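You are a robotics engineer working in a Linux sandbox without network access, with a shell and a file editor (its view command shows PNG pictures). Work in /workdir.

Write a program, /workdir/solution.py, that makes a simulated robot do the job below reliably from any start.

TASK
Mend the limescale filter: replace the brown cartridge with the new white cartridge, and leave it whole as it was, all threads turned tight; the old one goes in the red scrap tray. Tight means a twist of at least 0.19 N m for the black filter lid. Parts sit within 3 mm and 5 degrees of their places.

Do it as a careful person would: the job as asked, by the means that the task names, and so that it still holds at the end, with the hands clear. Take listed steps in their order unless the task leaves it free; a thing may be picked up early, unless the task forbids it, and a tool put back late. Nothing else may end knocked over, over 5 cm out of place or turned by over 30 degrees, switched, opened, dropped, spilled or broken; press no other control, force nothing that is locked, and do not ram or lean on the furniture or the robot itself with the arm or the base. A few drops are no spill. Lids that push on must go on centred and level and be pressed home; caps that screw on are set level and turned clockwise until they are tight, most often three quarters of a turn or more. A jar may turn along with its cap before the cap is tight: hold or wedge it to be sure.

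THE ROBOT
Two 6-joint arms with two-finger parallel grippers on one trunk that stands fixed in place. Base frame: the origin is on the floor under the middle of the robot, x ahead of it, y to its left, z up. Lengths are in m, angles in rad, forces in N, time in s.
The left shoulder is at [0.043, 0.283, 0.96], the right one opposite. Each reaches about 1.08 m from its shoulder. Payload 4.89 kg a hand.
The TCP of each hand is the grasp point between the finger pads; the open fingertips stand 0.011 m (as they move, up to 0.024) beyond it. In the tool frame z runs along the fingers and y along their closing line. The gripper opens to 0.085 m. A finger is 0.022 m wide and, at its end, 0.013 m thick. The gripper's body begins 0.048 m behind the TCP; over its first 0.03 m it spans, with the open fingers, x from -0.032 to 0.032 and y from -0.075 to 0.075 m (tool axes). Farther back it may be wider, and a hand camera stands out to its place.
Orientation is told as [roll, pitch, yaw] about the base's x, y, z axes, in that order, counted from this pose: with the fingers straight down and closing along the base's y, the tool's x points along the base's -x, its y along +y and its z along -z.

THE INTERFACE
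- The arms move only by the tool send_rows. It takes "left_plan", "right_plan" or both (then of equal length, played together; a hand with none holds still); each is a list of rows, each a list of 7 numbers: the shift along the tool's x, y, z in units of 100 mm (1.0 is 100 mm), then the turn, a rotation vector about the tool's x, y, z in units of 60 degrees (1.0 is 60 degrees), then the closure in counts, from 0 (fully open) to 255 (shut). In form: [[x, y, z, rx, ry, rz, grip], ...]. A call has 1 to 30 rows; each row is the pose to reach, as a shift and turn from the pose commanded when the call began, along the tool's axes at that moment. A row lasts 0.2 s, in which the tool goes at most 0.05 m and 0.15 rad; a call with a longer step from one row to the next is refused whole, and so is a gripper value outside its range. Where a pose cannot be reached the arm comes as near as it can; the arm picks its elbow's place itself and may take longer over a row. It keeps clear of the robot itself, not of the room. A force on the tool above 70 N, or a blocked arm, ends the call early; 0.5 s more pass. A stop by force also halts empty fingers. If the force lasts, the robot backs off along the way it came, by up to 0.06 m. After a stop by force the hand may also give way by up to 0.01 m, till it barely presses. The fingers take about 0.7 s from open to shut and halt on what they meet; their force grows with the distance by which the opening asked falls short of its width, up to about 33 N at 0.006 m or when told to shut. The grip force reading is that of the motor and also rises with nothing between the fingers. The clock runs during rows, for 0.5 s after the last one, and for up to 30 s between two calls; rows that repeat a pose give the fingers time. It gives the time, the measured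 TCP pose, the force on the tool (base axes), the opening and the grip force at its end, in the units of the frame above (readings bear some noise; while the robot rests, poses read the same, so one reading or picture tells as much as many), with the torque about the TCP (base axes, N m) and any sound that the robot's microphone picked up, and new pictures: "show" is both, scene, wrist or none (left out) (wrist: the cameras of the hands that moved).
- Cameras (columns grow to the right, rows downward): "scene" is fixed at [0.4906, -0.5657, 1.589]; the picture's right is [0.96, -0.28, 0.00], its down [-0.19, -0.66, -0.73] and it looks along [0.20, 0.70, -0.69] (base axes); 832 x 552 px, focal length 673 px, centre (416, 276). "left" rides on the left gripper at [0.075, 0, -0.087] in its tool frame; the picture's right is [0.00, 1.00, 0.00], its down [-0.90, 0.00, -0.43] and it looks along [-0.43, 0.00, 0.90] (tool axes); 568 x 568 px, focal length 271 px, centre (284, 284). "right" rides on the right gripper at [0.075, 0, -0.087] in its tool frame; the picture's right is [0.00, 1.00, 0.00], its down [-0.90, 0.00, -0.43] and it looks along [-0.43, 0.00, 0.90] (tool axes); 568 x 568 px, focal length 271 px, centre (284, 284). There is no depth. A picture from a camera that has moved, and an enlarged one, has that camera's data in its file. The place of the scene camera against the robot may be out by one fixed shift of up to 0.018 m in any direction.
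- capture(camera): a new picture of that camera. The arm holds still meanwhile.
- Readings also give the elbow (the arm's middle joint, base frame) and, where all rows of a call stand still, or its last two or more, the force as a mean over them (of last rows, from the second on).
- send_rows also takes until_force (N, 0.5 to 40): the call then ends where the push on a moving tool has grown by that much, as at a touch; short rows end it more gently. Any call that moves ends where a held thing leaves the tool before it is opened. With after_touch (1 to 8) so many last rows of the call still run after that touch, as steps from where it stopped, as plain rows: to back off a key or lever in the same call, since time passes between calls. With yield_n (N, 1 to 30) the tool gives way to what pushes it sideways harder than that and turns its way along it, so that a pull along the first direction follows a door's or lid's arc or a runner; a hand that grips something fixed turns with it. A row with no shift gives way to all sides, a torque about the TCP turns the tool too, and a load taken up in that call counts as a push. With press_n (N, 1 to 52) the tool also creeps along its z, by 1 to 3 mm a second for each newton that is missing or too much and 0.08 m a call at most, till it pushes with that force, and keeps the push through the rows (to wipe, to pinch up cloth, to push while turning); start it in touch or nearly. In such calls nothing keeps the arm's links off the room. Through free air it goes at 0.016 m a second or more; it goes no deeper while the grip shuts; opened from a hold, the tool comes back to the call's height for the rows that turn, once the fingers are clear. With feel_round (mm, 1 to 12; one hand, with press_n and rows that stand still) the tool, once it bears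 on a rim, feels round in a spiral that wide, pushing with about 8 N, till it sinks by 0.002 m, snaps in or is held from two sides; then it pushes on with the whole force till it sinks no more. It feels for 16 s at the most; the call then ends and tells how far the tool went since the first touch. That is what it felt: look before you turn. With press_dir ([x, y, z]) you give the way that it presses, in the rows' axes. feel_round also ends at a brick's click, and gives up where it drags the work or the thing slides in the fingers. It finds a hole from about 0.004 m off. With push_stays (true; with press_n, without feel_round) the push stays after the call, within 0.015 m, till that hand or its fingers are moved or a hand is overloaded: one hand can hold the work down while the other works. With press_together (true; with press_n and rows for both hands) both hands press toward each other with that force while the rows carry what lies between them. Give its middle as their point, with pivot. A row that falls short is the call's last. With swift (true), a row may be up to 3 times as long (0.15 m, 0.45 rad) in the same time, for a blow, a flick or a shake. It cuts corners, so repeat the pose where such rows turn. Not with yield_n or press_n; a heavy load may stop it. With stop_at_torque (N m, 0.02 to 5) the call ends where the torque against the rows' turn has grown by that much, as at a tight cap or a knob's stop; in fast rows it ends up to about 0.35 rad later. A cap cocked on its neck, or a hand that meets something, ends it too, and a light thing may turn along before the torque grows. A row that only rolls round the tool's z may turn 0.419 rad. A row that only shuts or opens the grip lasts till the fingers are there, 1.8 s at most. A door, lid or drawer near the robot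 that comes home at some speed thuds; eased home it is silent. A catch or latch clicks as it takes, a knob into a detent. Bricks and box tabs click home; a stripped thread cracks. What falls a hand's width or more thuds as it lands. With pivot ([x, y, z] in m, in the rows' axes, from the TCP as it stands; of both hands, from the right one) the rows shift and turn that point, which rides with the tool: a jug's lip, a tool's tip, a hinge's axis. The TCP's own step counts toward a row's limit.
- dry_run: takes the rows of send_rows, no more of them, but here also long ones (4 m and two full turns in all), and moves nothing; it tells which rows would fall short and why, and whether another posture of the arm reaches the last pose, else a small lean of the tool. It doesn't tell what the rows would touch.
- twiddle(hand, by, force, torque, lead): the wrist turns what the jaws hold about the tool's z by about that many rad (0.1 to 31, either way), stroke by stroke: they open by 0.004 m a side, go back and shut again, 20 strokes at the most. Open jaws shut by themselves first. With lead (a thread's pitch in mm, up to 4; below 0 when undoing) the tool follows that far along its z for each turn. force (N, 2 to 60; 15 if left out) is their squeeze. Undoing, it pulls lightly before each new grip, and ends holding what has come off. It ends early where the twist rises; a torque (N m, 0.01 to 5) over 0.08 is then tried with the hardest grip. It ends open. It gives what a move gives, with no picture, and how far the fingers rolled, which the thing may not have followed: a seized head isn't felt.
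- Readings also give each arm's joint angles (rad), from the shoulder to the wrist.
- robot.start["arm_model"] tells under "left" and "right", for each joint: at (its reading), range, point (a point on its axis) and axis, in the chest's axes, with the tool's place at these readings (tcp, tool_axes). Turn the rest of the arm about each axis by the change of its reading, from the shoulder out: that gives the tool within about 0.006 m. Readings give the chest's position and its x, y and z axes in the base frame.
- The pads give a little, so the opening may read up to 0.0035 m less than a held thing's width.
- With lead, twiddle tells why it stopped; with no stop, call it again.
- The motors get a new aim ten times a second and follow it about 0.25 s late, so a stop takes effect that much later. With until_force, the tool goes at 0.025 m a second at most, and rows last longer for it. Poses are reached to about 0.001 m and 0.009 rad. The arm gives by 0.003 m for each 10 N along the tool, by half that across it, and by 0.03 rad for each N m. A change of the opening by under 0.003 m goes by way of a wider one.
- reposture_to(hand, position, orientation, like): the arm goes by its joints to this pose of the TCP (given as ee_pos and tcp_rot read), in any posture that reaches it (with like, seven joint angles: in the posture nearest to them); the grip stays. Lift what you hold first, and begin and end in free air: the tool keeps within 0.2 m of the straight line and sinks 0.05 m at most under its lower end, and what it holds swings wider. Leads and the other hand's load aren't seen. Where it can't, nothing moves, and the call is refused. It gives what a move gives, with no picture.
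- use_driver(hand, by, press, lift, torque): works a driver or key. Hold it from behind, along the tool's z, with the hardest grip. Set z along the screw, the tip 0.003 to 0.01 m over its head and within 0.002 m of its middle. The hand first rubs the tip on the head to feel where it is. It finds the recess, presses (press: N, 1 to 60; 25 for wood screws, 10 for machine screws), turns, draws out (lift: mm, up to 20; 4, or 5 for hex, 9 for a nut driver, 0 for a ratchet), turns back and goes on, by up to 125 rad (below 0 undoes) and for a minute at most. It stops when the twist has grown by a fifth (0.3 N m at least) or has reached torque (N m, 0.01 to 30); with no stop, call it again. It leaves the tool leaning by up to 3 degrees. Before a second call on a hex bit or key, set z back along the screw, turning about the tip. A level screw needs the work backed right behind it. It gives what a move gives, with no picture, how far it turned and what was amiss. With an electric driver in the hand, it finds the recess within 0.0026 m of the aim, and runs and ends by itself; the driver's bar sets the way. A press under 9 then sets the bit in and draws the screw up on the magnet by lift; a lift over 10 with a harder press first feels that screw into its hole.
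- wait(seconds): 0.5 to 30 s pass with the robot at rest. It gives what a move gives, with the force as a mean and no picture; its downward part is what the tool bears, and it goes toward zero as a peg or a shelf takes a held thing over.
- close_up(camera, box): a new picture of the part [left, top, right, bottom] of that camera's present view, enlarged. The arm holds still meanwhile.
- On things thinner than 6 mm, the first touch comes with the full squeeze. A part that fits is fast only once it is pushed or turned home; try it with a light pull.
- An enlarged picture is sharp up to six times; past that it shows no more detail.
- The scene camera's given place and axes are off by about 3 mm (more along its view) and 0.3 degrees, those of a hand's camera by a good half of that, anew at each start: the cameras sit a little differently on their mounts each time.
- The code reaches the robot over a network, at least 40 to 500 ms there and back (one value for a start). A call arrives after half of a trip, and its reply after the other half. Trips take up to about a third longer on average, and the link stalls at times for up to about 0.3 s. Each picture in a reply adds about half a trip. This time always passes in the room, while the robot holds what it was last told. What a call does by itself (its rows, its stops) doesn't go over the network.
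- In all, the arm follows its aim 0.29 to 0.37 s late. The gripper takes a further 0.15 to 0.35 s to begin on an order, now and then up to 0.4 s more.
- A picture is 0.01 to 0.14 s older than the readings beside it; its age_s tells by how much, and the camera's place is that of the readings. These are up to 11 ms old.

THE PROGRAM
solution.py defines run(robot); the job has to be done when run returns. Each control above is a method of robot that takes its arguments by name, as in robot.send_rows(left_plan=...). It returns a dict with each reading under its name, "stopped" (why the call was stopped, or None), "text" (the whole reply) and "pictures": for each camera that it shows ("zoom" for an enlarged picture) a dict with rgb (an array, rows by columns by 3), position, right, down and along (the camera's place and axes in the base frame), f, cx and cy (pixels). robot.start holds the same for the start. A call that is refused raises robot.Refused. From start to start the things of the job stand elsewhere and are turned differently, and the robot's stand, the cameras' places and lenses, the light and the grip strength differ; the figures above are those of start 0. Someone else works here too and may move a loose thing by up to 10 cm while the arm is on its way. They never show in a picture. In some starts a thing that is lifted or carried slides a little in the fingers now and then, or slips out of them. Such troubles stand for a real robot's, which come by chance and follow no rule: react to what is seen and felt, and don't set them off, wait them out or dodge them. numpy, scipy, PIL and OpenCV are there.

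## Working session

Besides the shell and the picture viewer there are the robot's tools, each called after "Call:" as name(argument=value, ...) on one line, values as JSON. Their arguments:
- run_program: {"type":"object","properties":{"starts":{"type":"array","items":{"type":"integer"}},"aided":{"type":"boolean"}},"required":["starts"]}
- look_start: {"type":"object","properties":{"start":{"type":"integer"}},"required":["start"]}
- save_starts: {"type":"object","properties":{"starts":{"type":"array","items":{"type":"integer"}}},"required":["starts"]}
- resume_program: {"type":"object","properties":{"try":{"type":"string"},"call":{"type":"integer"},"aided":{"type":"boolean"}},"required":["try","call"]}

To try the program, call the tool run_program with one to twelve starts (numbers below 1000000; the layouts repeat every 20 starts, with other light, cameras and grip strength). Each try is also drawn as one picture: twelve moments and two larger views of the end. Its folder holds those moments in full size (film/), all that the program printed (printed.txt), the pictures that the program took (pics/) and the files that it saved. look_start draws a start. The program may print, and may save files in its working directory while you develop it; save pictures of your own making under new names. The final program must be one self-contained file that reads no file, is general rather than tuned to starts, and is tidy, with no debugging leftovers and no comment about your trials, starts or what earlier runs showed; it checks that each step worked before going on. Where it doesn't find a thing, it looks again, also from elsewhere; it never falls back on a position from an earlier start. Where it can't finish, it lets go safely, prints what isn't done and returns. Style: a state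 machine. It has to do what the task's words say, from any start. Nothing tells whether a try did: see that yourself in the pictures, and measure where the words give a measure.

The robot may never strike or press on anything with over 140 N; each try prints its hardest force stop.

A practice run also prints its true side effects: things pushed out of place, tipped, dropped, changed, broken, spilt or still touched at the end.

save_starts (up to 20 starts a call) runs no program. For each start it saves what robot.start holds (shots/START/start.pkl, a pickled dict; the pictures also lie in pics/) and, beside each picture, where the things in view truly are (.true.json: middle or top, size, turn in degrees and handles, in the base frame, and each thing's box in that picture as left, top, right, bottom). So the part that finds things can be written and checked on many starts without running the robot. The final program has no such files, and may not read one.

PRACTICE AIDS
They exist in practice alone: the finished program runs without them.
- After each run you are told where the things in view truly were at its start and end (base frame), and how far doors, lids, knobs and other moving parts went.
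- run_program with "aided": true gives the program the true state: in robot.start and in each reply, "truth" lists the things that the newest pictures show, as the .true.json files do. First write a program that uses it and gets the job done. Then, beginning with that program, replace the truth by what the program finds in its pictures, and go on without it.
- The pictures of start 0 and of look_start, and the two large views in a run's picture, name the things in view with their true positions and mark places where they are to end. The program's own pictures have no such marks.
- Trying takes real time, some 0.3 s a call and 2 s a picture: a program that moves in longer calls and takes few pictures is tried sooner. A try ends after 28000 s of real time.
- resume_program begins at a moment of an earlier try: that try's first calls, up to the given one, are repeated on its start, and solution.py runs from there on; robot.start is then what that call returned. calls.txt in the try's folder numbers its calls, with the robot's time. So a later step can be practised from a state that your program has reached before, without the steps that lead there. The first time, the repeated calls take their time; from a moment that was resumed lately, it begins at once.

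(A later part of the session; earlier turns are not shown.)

Call:
run_program(starts=[20,21,22,23,33,34,35,36,37,38,39,28], aided=true)

```text
start 20: the program ran to its end; ended at 126 s after 69 calls; force stops 0; side effects: filter old was dropped, not set down; picture: runs/007_start20/film.png
truly, at the start (base frame, m): limescale filter housing middle [0.782, 0.0, 0.887], turned -74.0 degrees; white cartridge middle [0.634, -0.209, 0.887], turned -177.0 degrees; black filter lid middle [0.782, 0.0, 0.942], turned -74.0 degrees; filter scrap top [0.781, 0.301, 0.844], turned -100.0 degrees; red scrap tray middle [0.781, 0.301, 0.857], turned -100.0 degrees
truly, at the end (base frame, m): limescale filter housing middle [0.782, 0.0, 0.887], turned -74.0 degrees; white cartridge middle [0.739, -0.065, 0.902], turned 178.0 degrees; black filter lid middle [0.786, 0.111, 0.873], turned 126.0 degrees; brown cartridge middle [0.729, 0.163, 0.86], turned 11.0 degrees; filter scrap top [0.781, 0.302, 0.844], turned -100.0 degrees; small grey tray middle [0.762, -0.22, 0.846], turned -71.0 degrees; limescale filter leaflet middle [1.001, 0.028, 0.973], turned -89.0 degrees; red scrap tray middle [0.781, 0.302, 0.857], turned -100.0 degrees
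[('black filter lid', [0.786, 0.111, 0.873], 158), ('brown cartridge', [0.729, 0.163, 0.86], 90), ('white cartridge', [0.739, -0.065, 0.902], 0)]

start 21: the program ran to its end; ended at 122 s after 64 calls; force stops 0; side effects: filter old was dropped, not set down; filter new was dropped, not set down; filter lid was dropped, not set down; picture: runs/007_start21/film.png
truly, at the start (base frame, m): limescale filter housing middle [0.8, 0.045, 0.887], turned -77.0 degrees; white cartridge middle [0.793, -0.193, 0.891], turned 9.0 degrees; black filter lid middle [0.8, 0.045, 0.942], turned -77.0 degrees; filter scrap top [0.8, 0.329, 0.844], turned -113.0 degrees; red scrap tray middle [0.8, 0.329, 0.857], turned -113.0 degrees; small grey tray middle [0.765, -0.221, 0.846], turned -97.0 degrees
truly, at the end (base frame, m): limescale filter housing middle [0.8, 0.045, 0.887], turned -77.0 degrees; white cartridge middle [0.889, -0.111, 0.86], turned -171.0 degrees; black filter lid middle [0.694, 0.136, 0.865], turned 47.0 degrees; brown cartridge middle [0.805, 0.155, 0.86], turned 103.0 degrees; filter scrap top [0.8, 0.329, 0.844], turned -113.0 degrees; red scrap tray middle [0.8, 0.329, 0.857], turned -113.0 degrees
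[('black filter lid', [0.694, 0.136, 0.865], 180), ('brown cartridge', [0.805, 0.155, 0.86], 90), ('white cartridge', [0.889, -0.111, 0.86], 90)]

start 22: the program ran to its end; ended at 137 s after 63 calls; force stops 0; side effects: filter old on the floor; filter old was dropped, not set down; picture: runs/007_start22/film.png
truly, at the start (base frame, m): limescale filter housing middle [0.813, -0.061, 0.887], turned -110.0 degrees; white cartridge middle [0.733, -0.365, 0.891], turned -32.0 degrees; black filter lid middle [0.813, -0.061, 0.942], turned -110.0 degrees; filter scrap top [0.793, 0.176, 0.844], turned -85.0 degrees; small grey tray middle [0.787, -0.358, 0.846], turned -101.0 degrees
truly, at the end (base frame, m): limescale filter housing middle [0.813, -0.061, 0.887], turned -110.0 degrees; white cartridge middle [0.777, -0.215, 0.938], turned -34.0 degrees; black filter lid middle [0.752, -0.216, 0.865], turned 172.0 degrees; brown cartridge middle [0.421, 0.101, 0.021], turned -82.0 degrees; filter scrap top [0.793, 0.176, 0.844], turned -85.0 degrees; small grey tray middle [0.787, -0.358, 0.846], turned -101.0 degrees; limescale filter leaflet middle [1.056, -0.175, 0.973], turned -82.0 degrees; red scrap tray middle [0.793, 0.176, 0.857], turned -85.0 degrees
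[('black filter lid', [0.752, -0.216, 0.865], 0), ('brown cartridge', [0.421, 0.101, 0.021], 90), ('white cartridge', [0.777, -0.215, 0.938], 2)]

start 23: the program ran to its end; ended at 136 s after 69 calls; force stops 0; side effects: filter old was dropped, not set down; filter new was dropped, not set down; filter lid was dropped, not set down; picture: runs/007_start23/film.png
truly, at the start (base frame, m): limescale filter housing middle [0.779, -0.057, 0.887], turned -69.0 degrees; white cartridge middle [0.799, -0.31, 0.891], turned -114.0 degrees; black filter lid middle [0.779, -0.057, 0.942], turned -69.0 degrees; filter scrap top [0.767, 0.205, 0.844], turned -111.0 degrees; small grey tray middle [0.767, -0.317, 0.846], turned -125.0 degrees; red scrap tray middle [0.767, 0.205, 0.857], turned -111.0 degrees
truly, at the end (base frame, m): limescale filter housing middle [0.779, -0.057, 0.887], turned -69.0 degrees; white cartridge middle [0.701, -0.137, 0.869], turned -67.0 degrees; black filter lid middle [0.859, -0.193, 0.865], turned -6.0 degrees; brown cartridge middle [0.681, 0.078, 0.861], turned 21.0 degrees; filter scrap top [0.767, 0.205, 0.844], turned -111.0 degrees; small grey tray middle [0.767, -0.317, 0.846], turned -125.0 degrees; limescale filter leaflet middle [1.019, -0.086, 0.973], turned -86.0 degrees; red scrap tray middle [0.767, 0.205, 0.857], turned -111.0 degrees
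[('black filter lid', [0.859, -0.193, 0.865], 180), ('brown cartridge', [0.681, 0.078, 0.861], 90), ('white cartridge', [0.701, -0.137, 0.869], 102)]

start 33: the program ran to its end; ended at 129 s after 69 calls; force stops 0; side effects: filter old was dropped, not set down; picture: runs/007_start33/film.png
truly, at the start (base frame, m): limescale filter housing middle [0.817, -0.063, 0.887], turned -62.0 degrees; white cartridge middle [0.807, -0.328, 0.891], turned -104.0 degrees; black filter lid middle [0.817, -0.063, 0.942], turned -62.0 degrees; filter scrap top [0.75, 0.229, 0.844], turned -77.0 degrees; red scrap tray middle [0.75, 0.229, 0.857], turned -77.0 degrees; small grey tray middle [0.81, -0.298, 0.846], turned -89.0 degrees
truly, at the end (base frame, m): limescale filter housing middle [0.817, -0.063, 0.887], turned -62.0 degrees; white cartridge middle [0.853, -0.239, 0.869], turned -166.0 degrees; black filter lid middle [0.719, -0.147, 0.865], turned -158.0 degrees; brown cartridge middle [0.722, 0.072, 0.861], turned 13.0 degrees; filter scrap top [0.75, 0.229, 0.844], turned -77.0 degrees; small grey tray middle [0.811, -0.299, 0.846], turned -89.0 degrees; limescale filter leaflet middle [1.032, -0.06, 0.973], turned -90.0 degrees; lid middle [1.14, -0.47, 0.946], turned -90.0 degrees; soda crystals tub middle [1.14, -0.47, 0.894], turned -90.0 degrees; red scrap tray middle [0.75, 0.229, 0.857], turned -77.0 degrees; tongs middle [1.036, -0.61, 0.855], turned 0.0 degrees; colander middle [1.28, -0.25, 0.902], turned -90.0 degrees
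[('black filter lid', [0.719, -0.147, 0.865], 0), ('brown cartridge', [0.722, 0.072, 0.861], 90), ('white cartridge', [0.853, -0.239, 0.869], 97)]

start 34: the program ran to its end; ended at 139 s after 69 calls; force stops 0; side effects: filter old was dropped, not set down; picture: runs/007_start34/film.png
truly, at the start (base frame, m): limescale filter housing middle [0.816, -0.092, 0.887], turned -85.0 degrees; white cartridge middle [0.785, -0.315, 0.891], turned -150.0 degrees; black filter lid middle [0.816, -0.092, 0.942], turned -85.0 degrees; filter scrap top [0.882, 0.116, 0.844], turned -89.0 degrees; small grey tray middle [0.826, -0.356, 0.846], turned -82.0 degrees; red scrap tray middle [0.882, 0.116, 0.857], turned -89.0 degrees
truly, at the end (base frame, m): limescale filter housing middle [0.816, -0.092, 0.887], turned -85.0 degrees; white cartridge middle [0.796, -0.228, 0.887], turned -153.0 degrees; black filter lid middle [0.708, -0.121, 0.865], turned 154.0 degrees; brown cartridge middle [0.703, 0.041, 0.861], turned -147.0 degrees; small grey tray middle [0.826, -0.356, 0.846], turned -82.0 degrees; limescale filter leaflet middle [1.075, -0.241, 0.973], turned -88.0 degrees; red scrap tray middle [0.882, 0.116, 0.857], turned -89.0 degrees
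[('black filter lid', [0.708, -0.121, 0.865], 180), ('brown cartridge', [0.703, 0.041, 0.861], 90), ('white cartridge', [0.796, -0.228, 0.887], 0)]

start 35: the program ran to its end; ended at 134 s after 63 calls; force stops 0; side effects: filter new on the floor; filter old was dropped, not set down; picture: runs/007_start35/film.png
truly, at the start (base frame, m): limescale filter housing middle [0.75, -0.029, 0.887], turned -46.0 degrees; white cartridge middle [0.713, -0.242, 0.891], turned 49.0 degrees; black filter lid middle [0.75, -0.029, 0.942], turned -46.0 degrees; filter scrap top [0.779, 0.208, 0.844], turned -84.0 degrees; small grey tray middle [0.762, -0.283, 0.846], turned -98.0 degrees
truly, at the end (base frame, m): limescale filter housing middle [0.75, -0.029, 0.887], turned -46.0 degrees; white cartridge middle [0.501, -0.131, 0.021], turned 111.0 degrees; black filter lid middle [0.81, -0.292, 0.869], turned -122.0 degrees; brown cartridge middle [0.672, 0.118, 0.861], turned 44.0 degrees; filter scrap top [0.779, 0.208, 0.844], turned -84.0 degrees; red scrap tray middle [0.779, 0.208, 0.857], turned -84.0 degrees; limescale filter leaflet middle [1.014, -0.011, 0.973], turned -92.0 degrees; small grey tray middle [0.762, -0.283, 0.846], turned -98.0 degrees
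[('black filter lid', [0.81, -0.292, 0.869], 180), ('brown cartridge', [0.672, 0.118, 0.861], 90), ('white cartridge', [0.501, -0.131, 0.021], 90)]

start 36: the program ran to its end; ended at 109 s after 63 calls; force stops 0; side effects: filter new on the floor; filter old was dropped, not set down; picture: runs/007_start36/film.png
truly, at the start (base frame, m): limescale filter housing middle [0.784, 0.005, 0.887], turned -103.0 degrees; white cartridge middle [0.688, -0.27, 0.891], turned -11.0 degrees; black filter lid middle [0.784, 0.005, 0.942], turned -103.0 degrees; filter scrap top [0.747, 0.261, 0.844], turned -87.0 degrees; red scrap tray middle [0.747, 0.261, 0.857], turned -87.0 degrees; small grey tray middle [0.713, -0.212, 0.846], turned -84.0 degrees
truly, at the end (base frame, m): limescale filter housing middle [0.784, 0.005, 0.887], turned -103.0 degrees; white cartridge middle [0.313, 0.035, 0.021], turned 75.0 degrees; black filter lid middle [0.66, 0.369, 0.871], turned 86.0 degrees; brown cartridge middle [0.788, 0.15, 0.887], turned -84.0 degrees; filter scrap top [0.747, 0.26, 0.844], turned -86.0 degrees; red scrap tray middle [0.747, 0.26, 0.857], turned -86.0 degrees; limescale filter leaflet middle [1.012, -0.051, 0.973], turned -95.0 degrees; small grey tray middle [0.713, -0.212, 0.846], turned -84.0 degrees
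[('black filter lid', [0.66, 0.369, 0.871], 101), ('brown cartridge', [0.788, 0.15, 0.887], 0), ('white cartridge', [0.313, 0.035, 0.021], 90)]

start 37: the program ran to its end; ended at 123 s after 64 calls; force stops 0; side effects: filter new was dropped, not set down; filter lid was dropped, not set down; picture: runs/007_start37/film.png
truly, at the start (base frame, m): limescale filter housing middle [0.747, 0.024, 0.887], turned -35.0 degrees; white cartridge middle [0.835, -0.254, 0.891], turned -21.0 degrees; black filter lid middle [0.747, 0.024, 0.942], turned -35.0 degrees; filter scrap top [0.81, 0.275, 0.844], turned -80.0 degrees; red scrap tray middle [0.81, 0.275, 0.857], turned -80.0 degrees; small grey tray middle [0.778, -0.256, 0.846], turned -87.0 degrees
truly, at the end (base frame, m): limescale filter housing middle [0.747, 0.024, 0.887], turned -35.0 degrees; white cartridge middle [0.791, -0.132, 0.887], turned -21.0 degrees; black filter lid middle [0.636, 0.182, 0.865], turned -55.0 degrees; brown cartridge middle [0.944, 0.163, 0.861], turned -167.0 degrees; filter scrap top [0.811, 0.275, 0.844], turned -80.0 degrees; small grey tray middle [0.778, -0.256, 0.846], turned -87.0 degrees; limescale filter leaflet middle [1.018, -0.13, 0.973], turned -95.0 degrees; red scrap tray middle [0.811, 0.275, 0.857], turned -80.0 degrees
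[('black filter lid', [0.636, 0.182, 0.865], 0), ('brown cartridge', [0.944, 0.163, 0.861], 90), ('white cartridge', [0.791, -0.132, 0.887], 0)]

start 38: the program ran to its end; ended at 120 s after 63 calls; force stops 0; side effects: filter new on the floor; filter old was dropped, not set down; picture: runs/007_start38/film.png
truly, at the start (base frame, m): limescale filter housing middle [0.823, 0.053, 0.887], turned -42.0 degrees; white cartridge middle [0.821, -0.196, 0.891], turned -42.0 degrees; black filter lid middle [0.823, 0.053, 0.942], turned -42.0 degrees; filter scrap top [0.811, 0.301, 0.844], turned -69.0 degrees; red scrap tray middle [0.811, 0.301, 0.857], turned -69.0 degrees; small grey tray middle [0.782, -0.221, 0.846], turned -98.0 degrees
truly, at the end (base frame, m): limescale filter housing middle [0.823, 0.053, 0.887], turned -42.0 degrees; white cartridge middle [0.665, 0.009, 0.021], turned -66.0 degrees; black filter lid middle [0.851, 0.301, 0.869], turned 55.0 degrees; brown cartridge middle [0.74, 0.164, 0.887], turned -48.0 degrees; filter scrap top [0.816, 0.3, 0.844], turned -68.0 degrees; red scrap tray middle [0.816, 0.3, 0.857], turned -68.0 degrees; limescale filter leaflet middle [1.072, 0.057, 0.973], turned -94.0 degrees; small grey tray middle [0.782, -0.221, 0.846], turned -98.0 degrees
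[('black filter lid', [0.851, 0.301, 0.869], 180), ('brown cartridge', [0.74, 0.164, 0.887], 0), ('white cartridge', [0.665, 0.009, 0.021], 90)]

start 39: the program ran to its end; ended at 132 s after 64 calls; force stops 0; side effects: none; picture: runs/007_start39/film.png
truly, at the start (base frame, m): limescale filter housing middle [0.841, -0.059, 0.887], turned -53.0 degrees; white cartridge middle [0.809, -0.328, 0.891], turned -41.0 degrees; black filter lid middle [0.841, -0.059, 0.942], turned -53.0 degrees; filter scrap top [0.79, 0.189, 0.844], turned -113.0 degrees; small grey tray middle [0.835, -0.3, 0.846], turned -95.0 degrees; red scrap tray middle [0.79, 0.189, 0.857], turned -113.0 degrees
truly, at the end (base frame, m): limescale filter housing middle [0.841, -0.059, 0.887], turned -53.0 degrees; white cartridge middle [0.82, -0.289, 0.865], turned -5.0 degrees; black filter lid middle [0.902, -0.236, 0.878], turned -1.0 degrees; brown cartridge middle [0.84, -0.059, 0.912], turned -51.0 degrees; filter scrap top [0.79, 0.189, 0.844], turned -113.0 degrees; small grey tray middle [0.835, -0.3, 0.846], turned -95.0 degrees; limescale filter leaflet middle [1.07, -0.086, 0.973], turned -89.0 degrees; lid middle [1.19, -0.47, 0.946], turned -90.0 degrees; soda crystals tub middle [1.19, -0.47, 0.894], turned -90.0 degrees; tongs middle [1.086, -0.61, 0.855], turned 0.0 degrees
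[('black filter lid', [0.902, -0.236, 0.878], 109), ('brown cartridge', [0.84, -0.059, 0.912], 0), ('white cartridge', [0.82, -0.289, 0.865], 90)]

start 28: the program ran to its end; ended at 134 s after 69 calls; force stops 0; side effects: filter old was dropped, not set down; picture: runs/007_start28/film.png
truly, at the start (base frame, m): limescale filter housing middle [0.833, -0.037, 0.887], turned -65.0 degrees; white cartridge middle [0.687, -0.148, 0.887], turned 74.0 degrees; black filter lid middle [0.833, -0.037, 0.942], turned -65.0 degrees; filter scrap top [0.784, 0.237, 0.844], turned -95.0 degrees; red scrap tray middle [0.784, 0.237, 0.857], turned -95.0 degrees; small grey tray middle [0.827, -0.316, 0.846], turned -80.0 degrees
truly, at the end (base frame, m): limescale filter housing middle [0.833, -0.037, 0.887], turned -65.0 degrees; white cartridge middle [0.733, -0.111, 0.887], turned 75.0 degrees; black filter lid middle [0.732, -0.188, 0.865], turned -108.0 degrees; brown cartridge middle [0.717, 0.034, 0.887], turned -62.0 degrees; filter scrap top [0.784, 0.237, 0.844], turned -95.0 degrees; small grey tray middle [0.827, -0.316, 0.846], turned -80.0 degrees; limescale filter leaflet middle [1.071, -0.191, 0.973], turned -93.0 degrees; red scrap tray middle [0.784, 0.237, 0.857], turned -95.0 degrees
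[('black filter lid', [0.732, -0.188, 0.865], 0), ('brown cartridge', [0.717, 0.034, 0.887], 0), ('white cartridge', [0.733, -0.111, 0.887], 0)]
```

```bash
cd /workdir; ls; ls dev runs; cat dev/base.py; cat dev/e3.py
```

```text
dev
pics
runs
shots
solution.py
start0
view
dev:
base.py
e1.py
e2.py
e3.py
e4.py
e5.py
lint.py
mont.py

runs:
002_start0
003_start0
004_start0
005_start1
005_start10
005_start11
005_start12
005_start2
005_start3
005_start4
005_start5
005_start6
005_start7
005_start8
005_start9
007_start20
007_start21
007_start22
007_start23
007_start28
007_start33
007_start34
007_start35
007_start36
007_start37
007_start38
007_start39
import numpy as np, cv2, time, pickle
from scipy.spatial.transform import Rotation as Rot
R0=np.diag([-1.,1.,-1.])
def rot(rpy): return Rot.from_euler('xyz',rpy).as_matrix()@R0
def tool(yaw,lean=0.): return Rot.from_euler('z',yaw).as_matrix()@Rot.from_euler('y',-lean).as_matrix()@R0
SH={'left':np.array([0.06,0.42]),'right':np.array([0.06,-0.42])}
def radial(h,p):
    d=np.asarray(p[:2])-SH[h]; return np.arctan2(d[1],d[0])+(1 if h=='left' else -1)*np.arcsin(0.134/np.hypot(*d))
def ease(L):
    n=int(np.ceil(L))
    while True:
        n=max(n,1)
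        w=np.minimum(1,np.minimum(np.arange(1,n+1)/2.,np.arange(n,0,-1)/3.))
        if w.sum()>=L: return np.cumsum(w)/w.sum()
        n+=1
class B:
    def __init__(s,robot):
        s.r=robot; s.last=robot.start; s.grip={'left':0,'right':0}; s.cmd={}; s.t0=time.time()
        for h in SH: s.sync(h)
    def pose(s,h): return np.array(s.last[h+'_ee_pos']),rot(s.last[h+'_tcp_rot'])
    def sync(s,h): s.cmd[h]=s.pose(h)
    def call(s,name,**k):
        o=getattr(s.r,name)(**k)
        if 'left_ee_pos' in o: s.last=o
        return o
    def send(s,h,rows,tag,**k):
        o=s.call('send_rows',**{h+'_plan':[[float(x) for x in r[:6]]+[s.grip[h]] for r in rows]},**k)
        p,R=s.cmd[h]; r=np.array(rows[-1][:6])
        s.cmd[h]=(p+R@r[:3]/10,R@Rot.from_rotvec(r[3:]*np.pi/3).as_matrix())
        if o['stopped'] or 'press_n' in k or 'yield_n' in k: s.sync(h)
        s.say(h,o,tag)
        return o
    def go(s,h,p,R=None,step=0.045,hold=1,**k):
        p0,Rc=s.cmd[h]
        if R is None: R=Rc
        d=Rc.T@(np.array(p)-p0); w=Rot.from_matrix(Rc.T@R).as_rotvec()
        f=list(ease(max(np.linalg.norm(d)/step,np.linalg.norm(w)/0.145)))+[1]*hold
        if len(f)>30:
            s.go(h,(p0+p)/2,Rc@Rot.from_rotvec(w/2).as_matrix(),step,0); return s.go(h,p,R,step,hold,**k)
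        return s.send(h,[[*(d*a*10),*(w*a*3/np.pi)] for a in f],'go '+str(np.round(p,4).tolist()),**k)
    def roll(s,h,a,dz=0.,step=0.41,hold=0,**k):
        f=list(ease(abs(a)/step))+[1]*hold
        return s.send(h,[[0,0,dz*x*10,0,0,a*x*3/np.pi] for x in f],'roll %.2f'%a,**k)
    def say(s,h,o,t):
        print(h[0],t,'| t',o['time_s'],'rt %.0f'%(time.time()-s.t0),o[h+'_ee_pos'],o[h+'_tcp_rot'],'F',o.get(h+'_mean force',o[h+'_ft_force']),'M',o[h+'_moment'],'w',o[h+'_grip_width'],o[h+'_gripper_force'],'q4,7',o[h+'_joint angles'][3::3],'stop',o['stopped'])
        for l in o['text'].split('\n'):
            if not l.startswith(('left','right','chest','time_s','stopped')): print('     >',l)
    def setgrip(s,h,g,n=1,**k):
        s.grip[h]=g
        return s.send(h,[[0]*6]*n,'grip %d'%g,**k)
def counts(w): return int(round(255*(1-w/0.085)))
def truth(o,name):
    return [x for x in o['truth'] if x['name']==name]
def tr(o):
    print('     T',[(t['name'].split()[-1 if 'cartr' not in t['name'] else 0],t['centre'],t['yaw'],t['tilt']) for t in o.get('truth',[]) if any(k in t['name'] for k in ('cartridge','housing','lid')) and 'centre' in t])
def proj(c,P):
    d=np.asarray(P,float)-c['position']; z=d@c['along']
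    return np.stack([c['cx']+c['f']*(d@c['right'])/z,c['cy']+c['f']*(d@c['down'])/z],-1)
def run(robot):
    b=B(robot)
    H=np.array(truth(robot.start,'black filter lid')[0]['centre'][:2]); W=np.array(truth(robot.start,'white cartridge')[0]['centre'])
    T=np.array(truth(robot.start,'red scrap tray')[0]['centre'])
    h='right'; psi=radial(h,H)
    b.go('left',[0.5,0.42,1.15],tool(0))
    b.go(h,[*H,1.02],tool(psi))
    b.roll(h,2.62)
    z=0.962
    b.go(h,[*H,z],tool(psi-2.62),show='wrist')
    for k in range(6):
        b.setgrip(h,255)
        try: o=b.roll(h,-5.236,dz=-0.0025,hold=2,show='wrist')
        except robot.Refused as e:
            print('refused',e); o=b.roll(h,-5.236,hold=2,show='wrist')
        tr(o); z+=0.0025
        if k>=2:
            p,R=b.cmd[h]
            o=b.go(h,p+[0,0,0.005],R,step=0.002,hold=3,show='wrist'); tr(o)
            if o['right_mean force'][2]>-3: break
            b.go(h,p,R)
        b.setgrip(h,counts(0.072))
        b.roll(h,5.236)
    p,R=b.cmd[h]
    b.go(h,[*H,1.02],R,until_force=8)
    b.roll(h,2.62,show='wrist')
    S=np.array([0.74,-0.40])
    b.go(h,[*S,1.02],tool(radial(h,S)))
    b.go(h,[*S,0.90]); o=b.go(h,[*S,0.87],step=0.004,until_force=4,show='wrist'); tr(o)
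    b.setgrip(h,0); o=b.go(h,[*S,1.0],show='both'); tr(o)
    b.go(h,[0.6,-0.4,1.1],tool(0))
    h='left'; R=tool(radial(h,H),0.35)
    b.go(h,[*H,1.03],R,show='wrist')
    b.go(h,[*H,0.963],R,show='wrist')
    b.setgrip(h,255,show='wrist')
    o=b.go(h,[*H,1.05],R,step=0.02,show='wrist'); tr(o)
    b.go(h,[*T[:2],1.05],tool(radial(h,T),0.35),show='wrist')
    b.go(h,[*T[:2],0.96]); o=b.go(h,[*T[:2],0.93],step=0.004,until_force=4,show='wrist'); tr(o)
    b.setgrip(h,0); o=b.go(h,[*T[:2],1.05],show='both'); tr(o)
    b.go('left',[0.5,0.42,1.15],tool(0))
    h='right'
    o=b.go(h,[*H,1.02],tool(radial(h,H)),show='wrist'); tr(o)
    robot.close_up(camera='right',box=[214,180,354,320])
    R=tool(radial(h,W),0.0)
    o=b.go(h,[*W[:2],1.02],R,show='wrist'); tr(o)
    b.go(h,[*W[:2],W[2]+0.0475+0.003],R,show='wrist')
    b.setgrip(h,255,show='wrist')
    o=b.go(h,[*W[:2],1.045],R,step=0.02,show='wrist'); tr(o)
    o=b.go(h,[*H,1.045],tool(radial(h,H)),show='wrist'); tr(o)
    o=b.go(h,[*H,0.95],step=0.005,until_force=5,show='wrist'); tr(o)
    b.setgrip(h,0); o=b.go(h,[*H,1.02],show='wrist'); tr(o)
    o=b.go(h,[*S,1.0],tool(radial(h,S)),show='wrist'); tr(o)
    L=truth(o,'black filter lid')[0]['centre']
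    b.go(h,[*L[:2],L[2]+0.022]); o=b.setgrip(h,255,show='wrist'); tr(o)
    b.go(h,[*L[:2],1.02]); o=b.go(h,[*H,1.02],tool(psi),show='wrist'); tr(o)
    b.roll(h,-2.62)
    o=b.go(h,[*H,0.95],step=0.005,until_force=5,show='wrist'); tr(o)
    for k in range(6):
        if k<3:
            o=b.roll(h,5.236,dz=0.0025,hold=2,stop_at_torque=0.15,show='wrist'); tr(o)
        else:
            o=b.roll(h,5.236,dz=0.0025,step=0.2,hold=0,stop_at_torque=0.15,show='wrist'); tr(o)
        if o['stopped']: break
        b.setgrip(h,counts(0.072)); b.roll(h,-5.236); b.setgrip(h,255)
    for k in range(10):
        o=b.roll(h,0.03,hold=2,show='wrist' if k%3==0 else 'none'); tr(o)
    b.setgrip(h,0); o=b.go(h,[*H,1.02],show='both'); tr(o)
```

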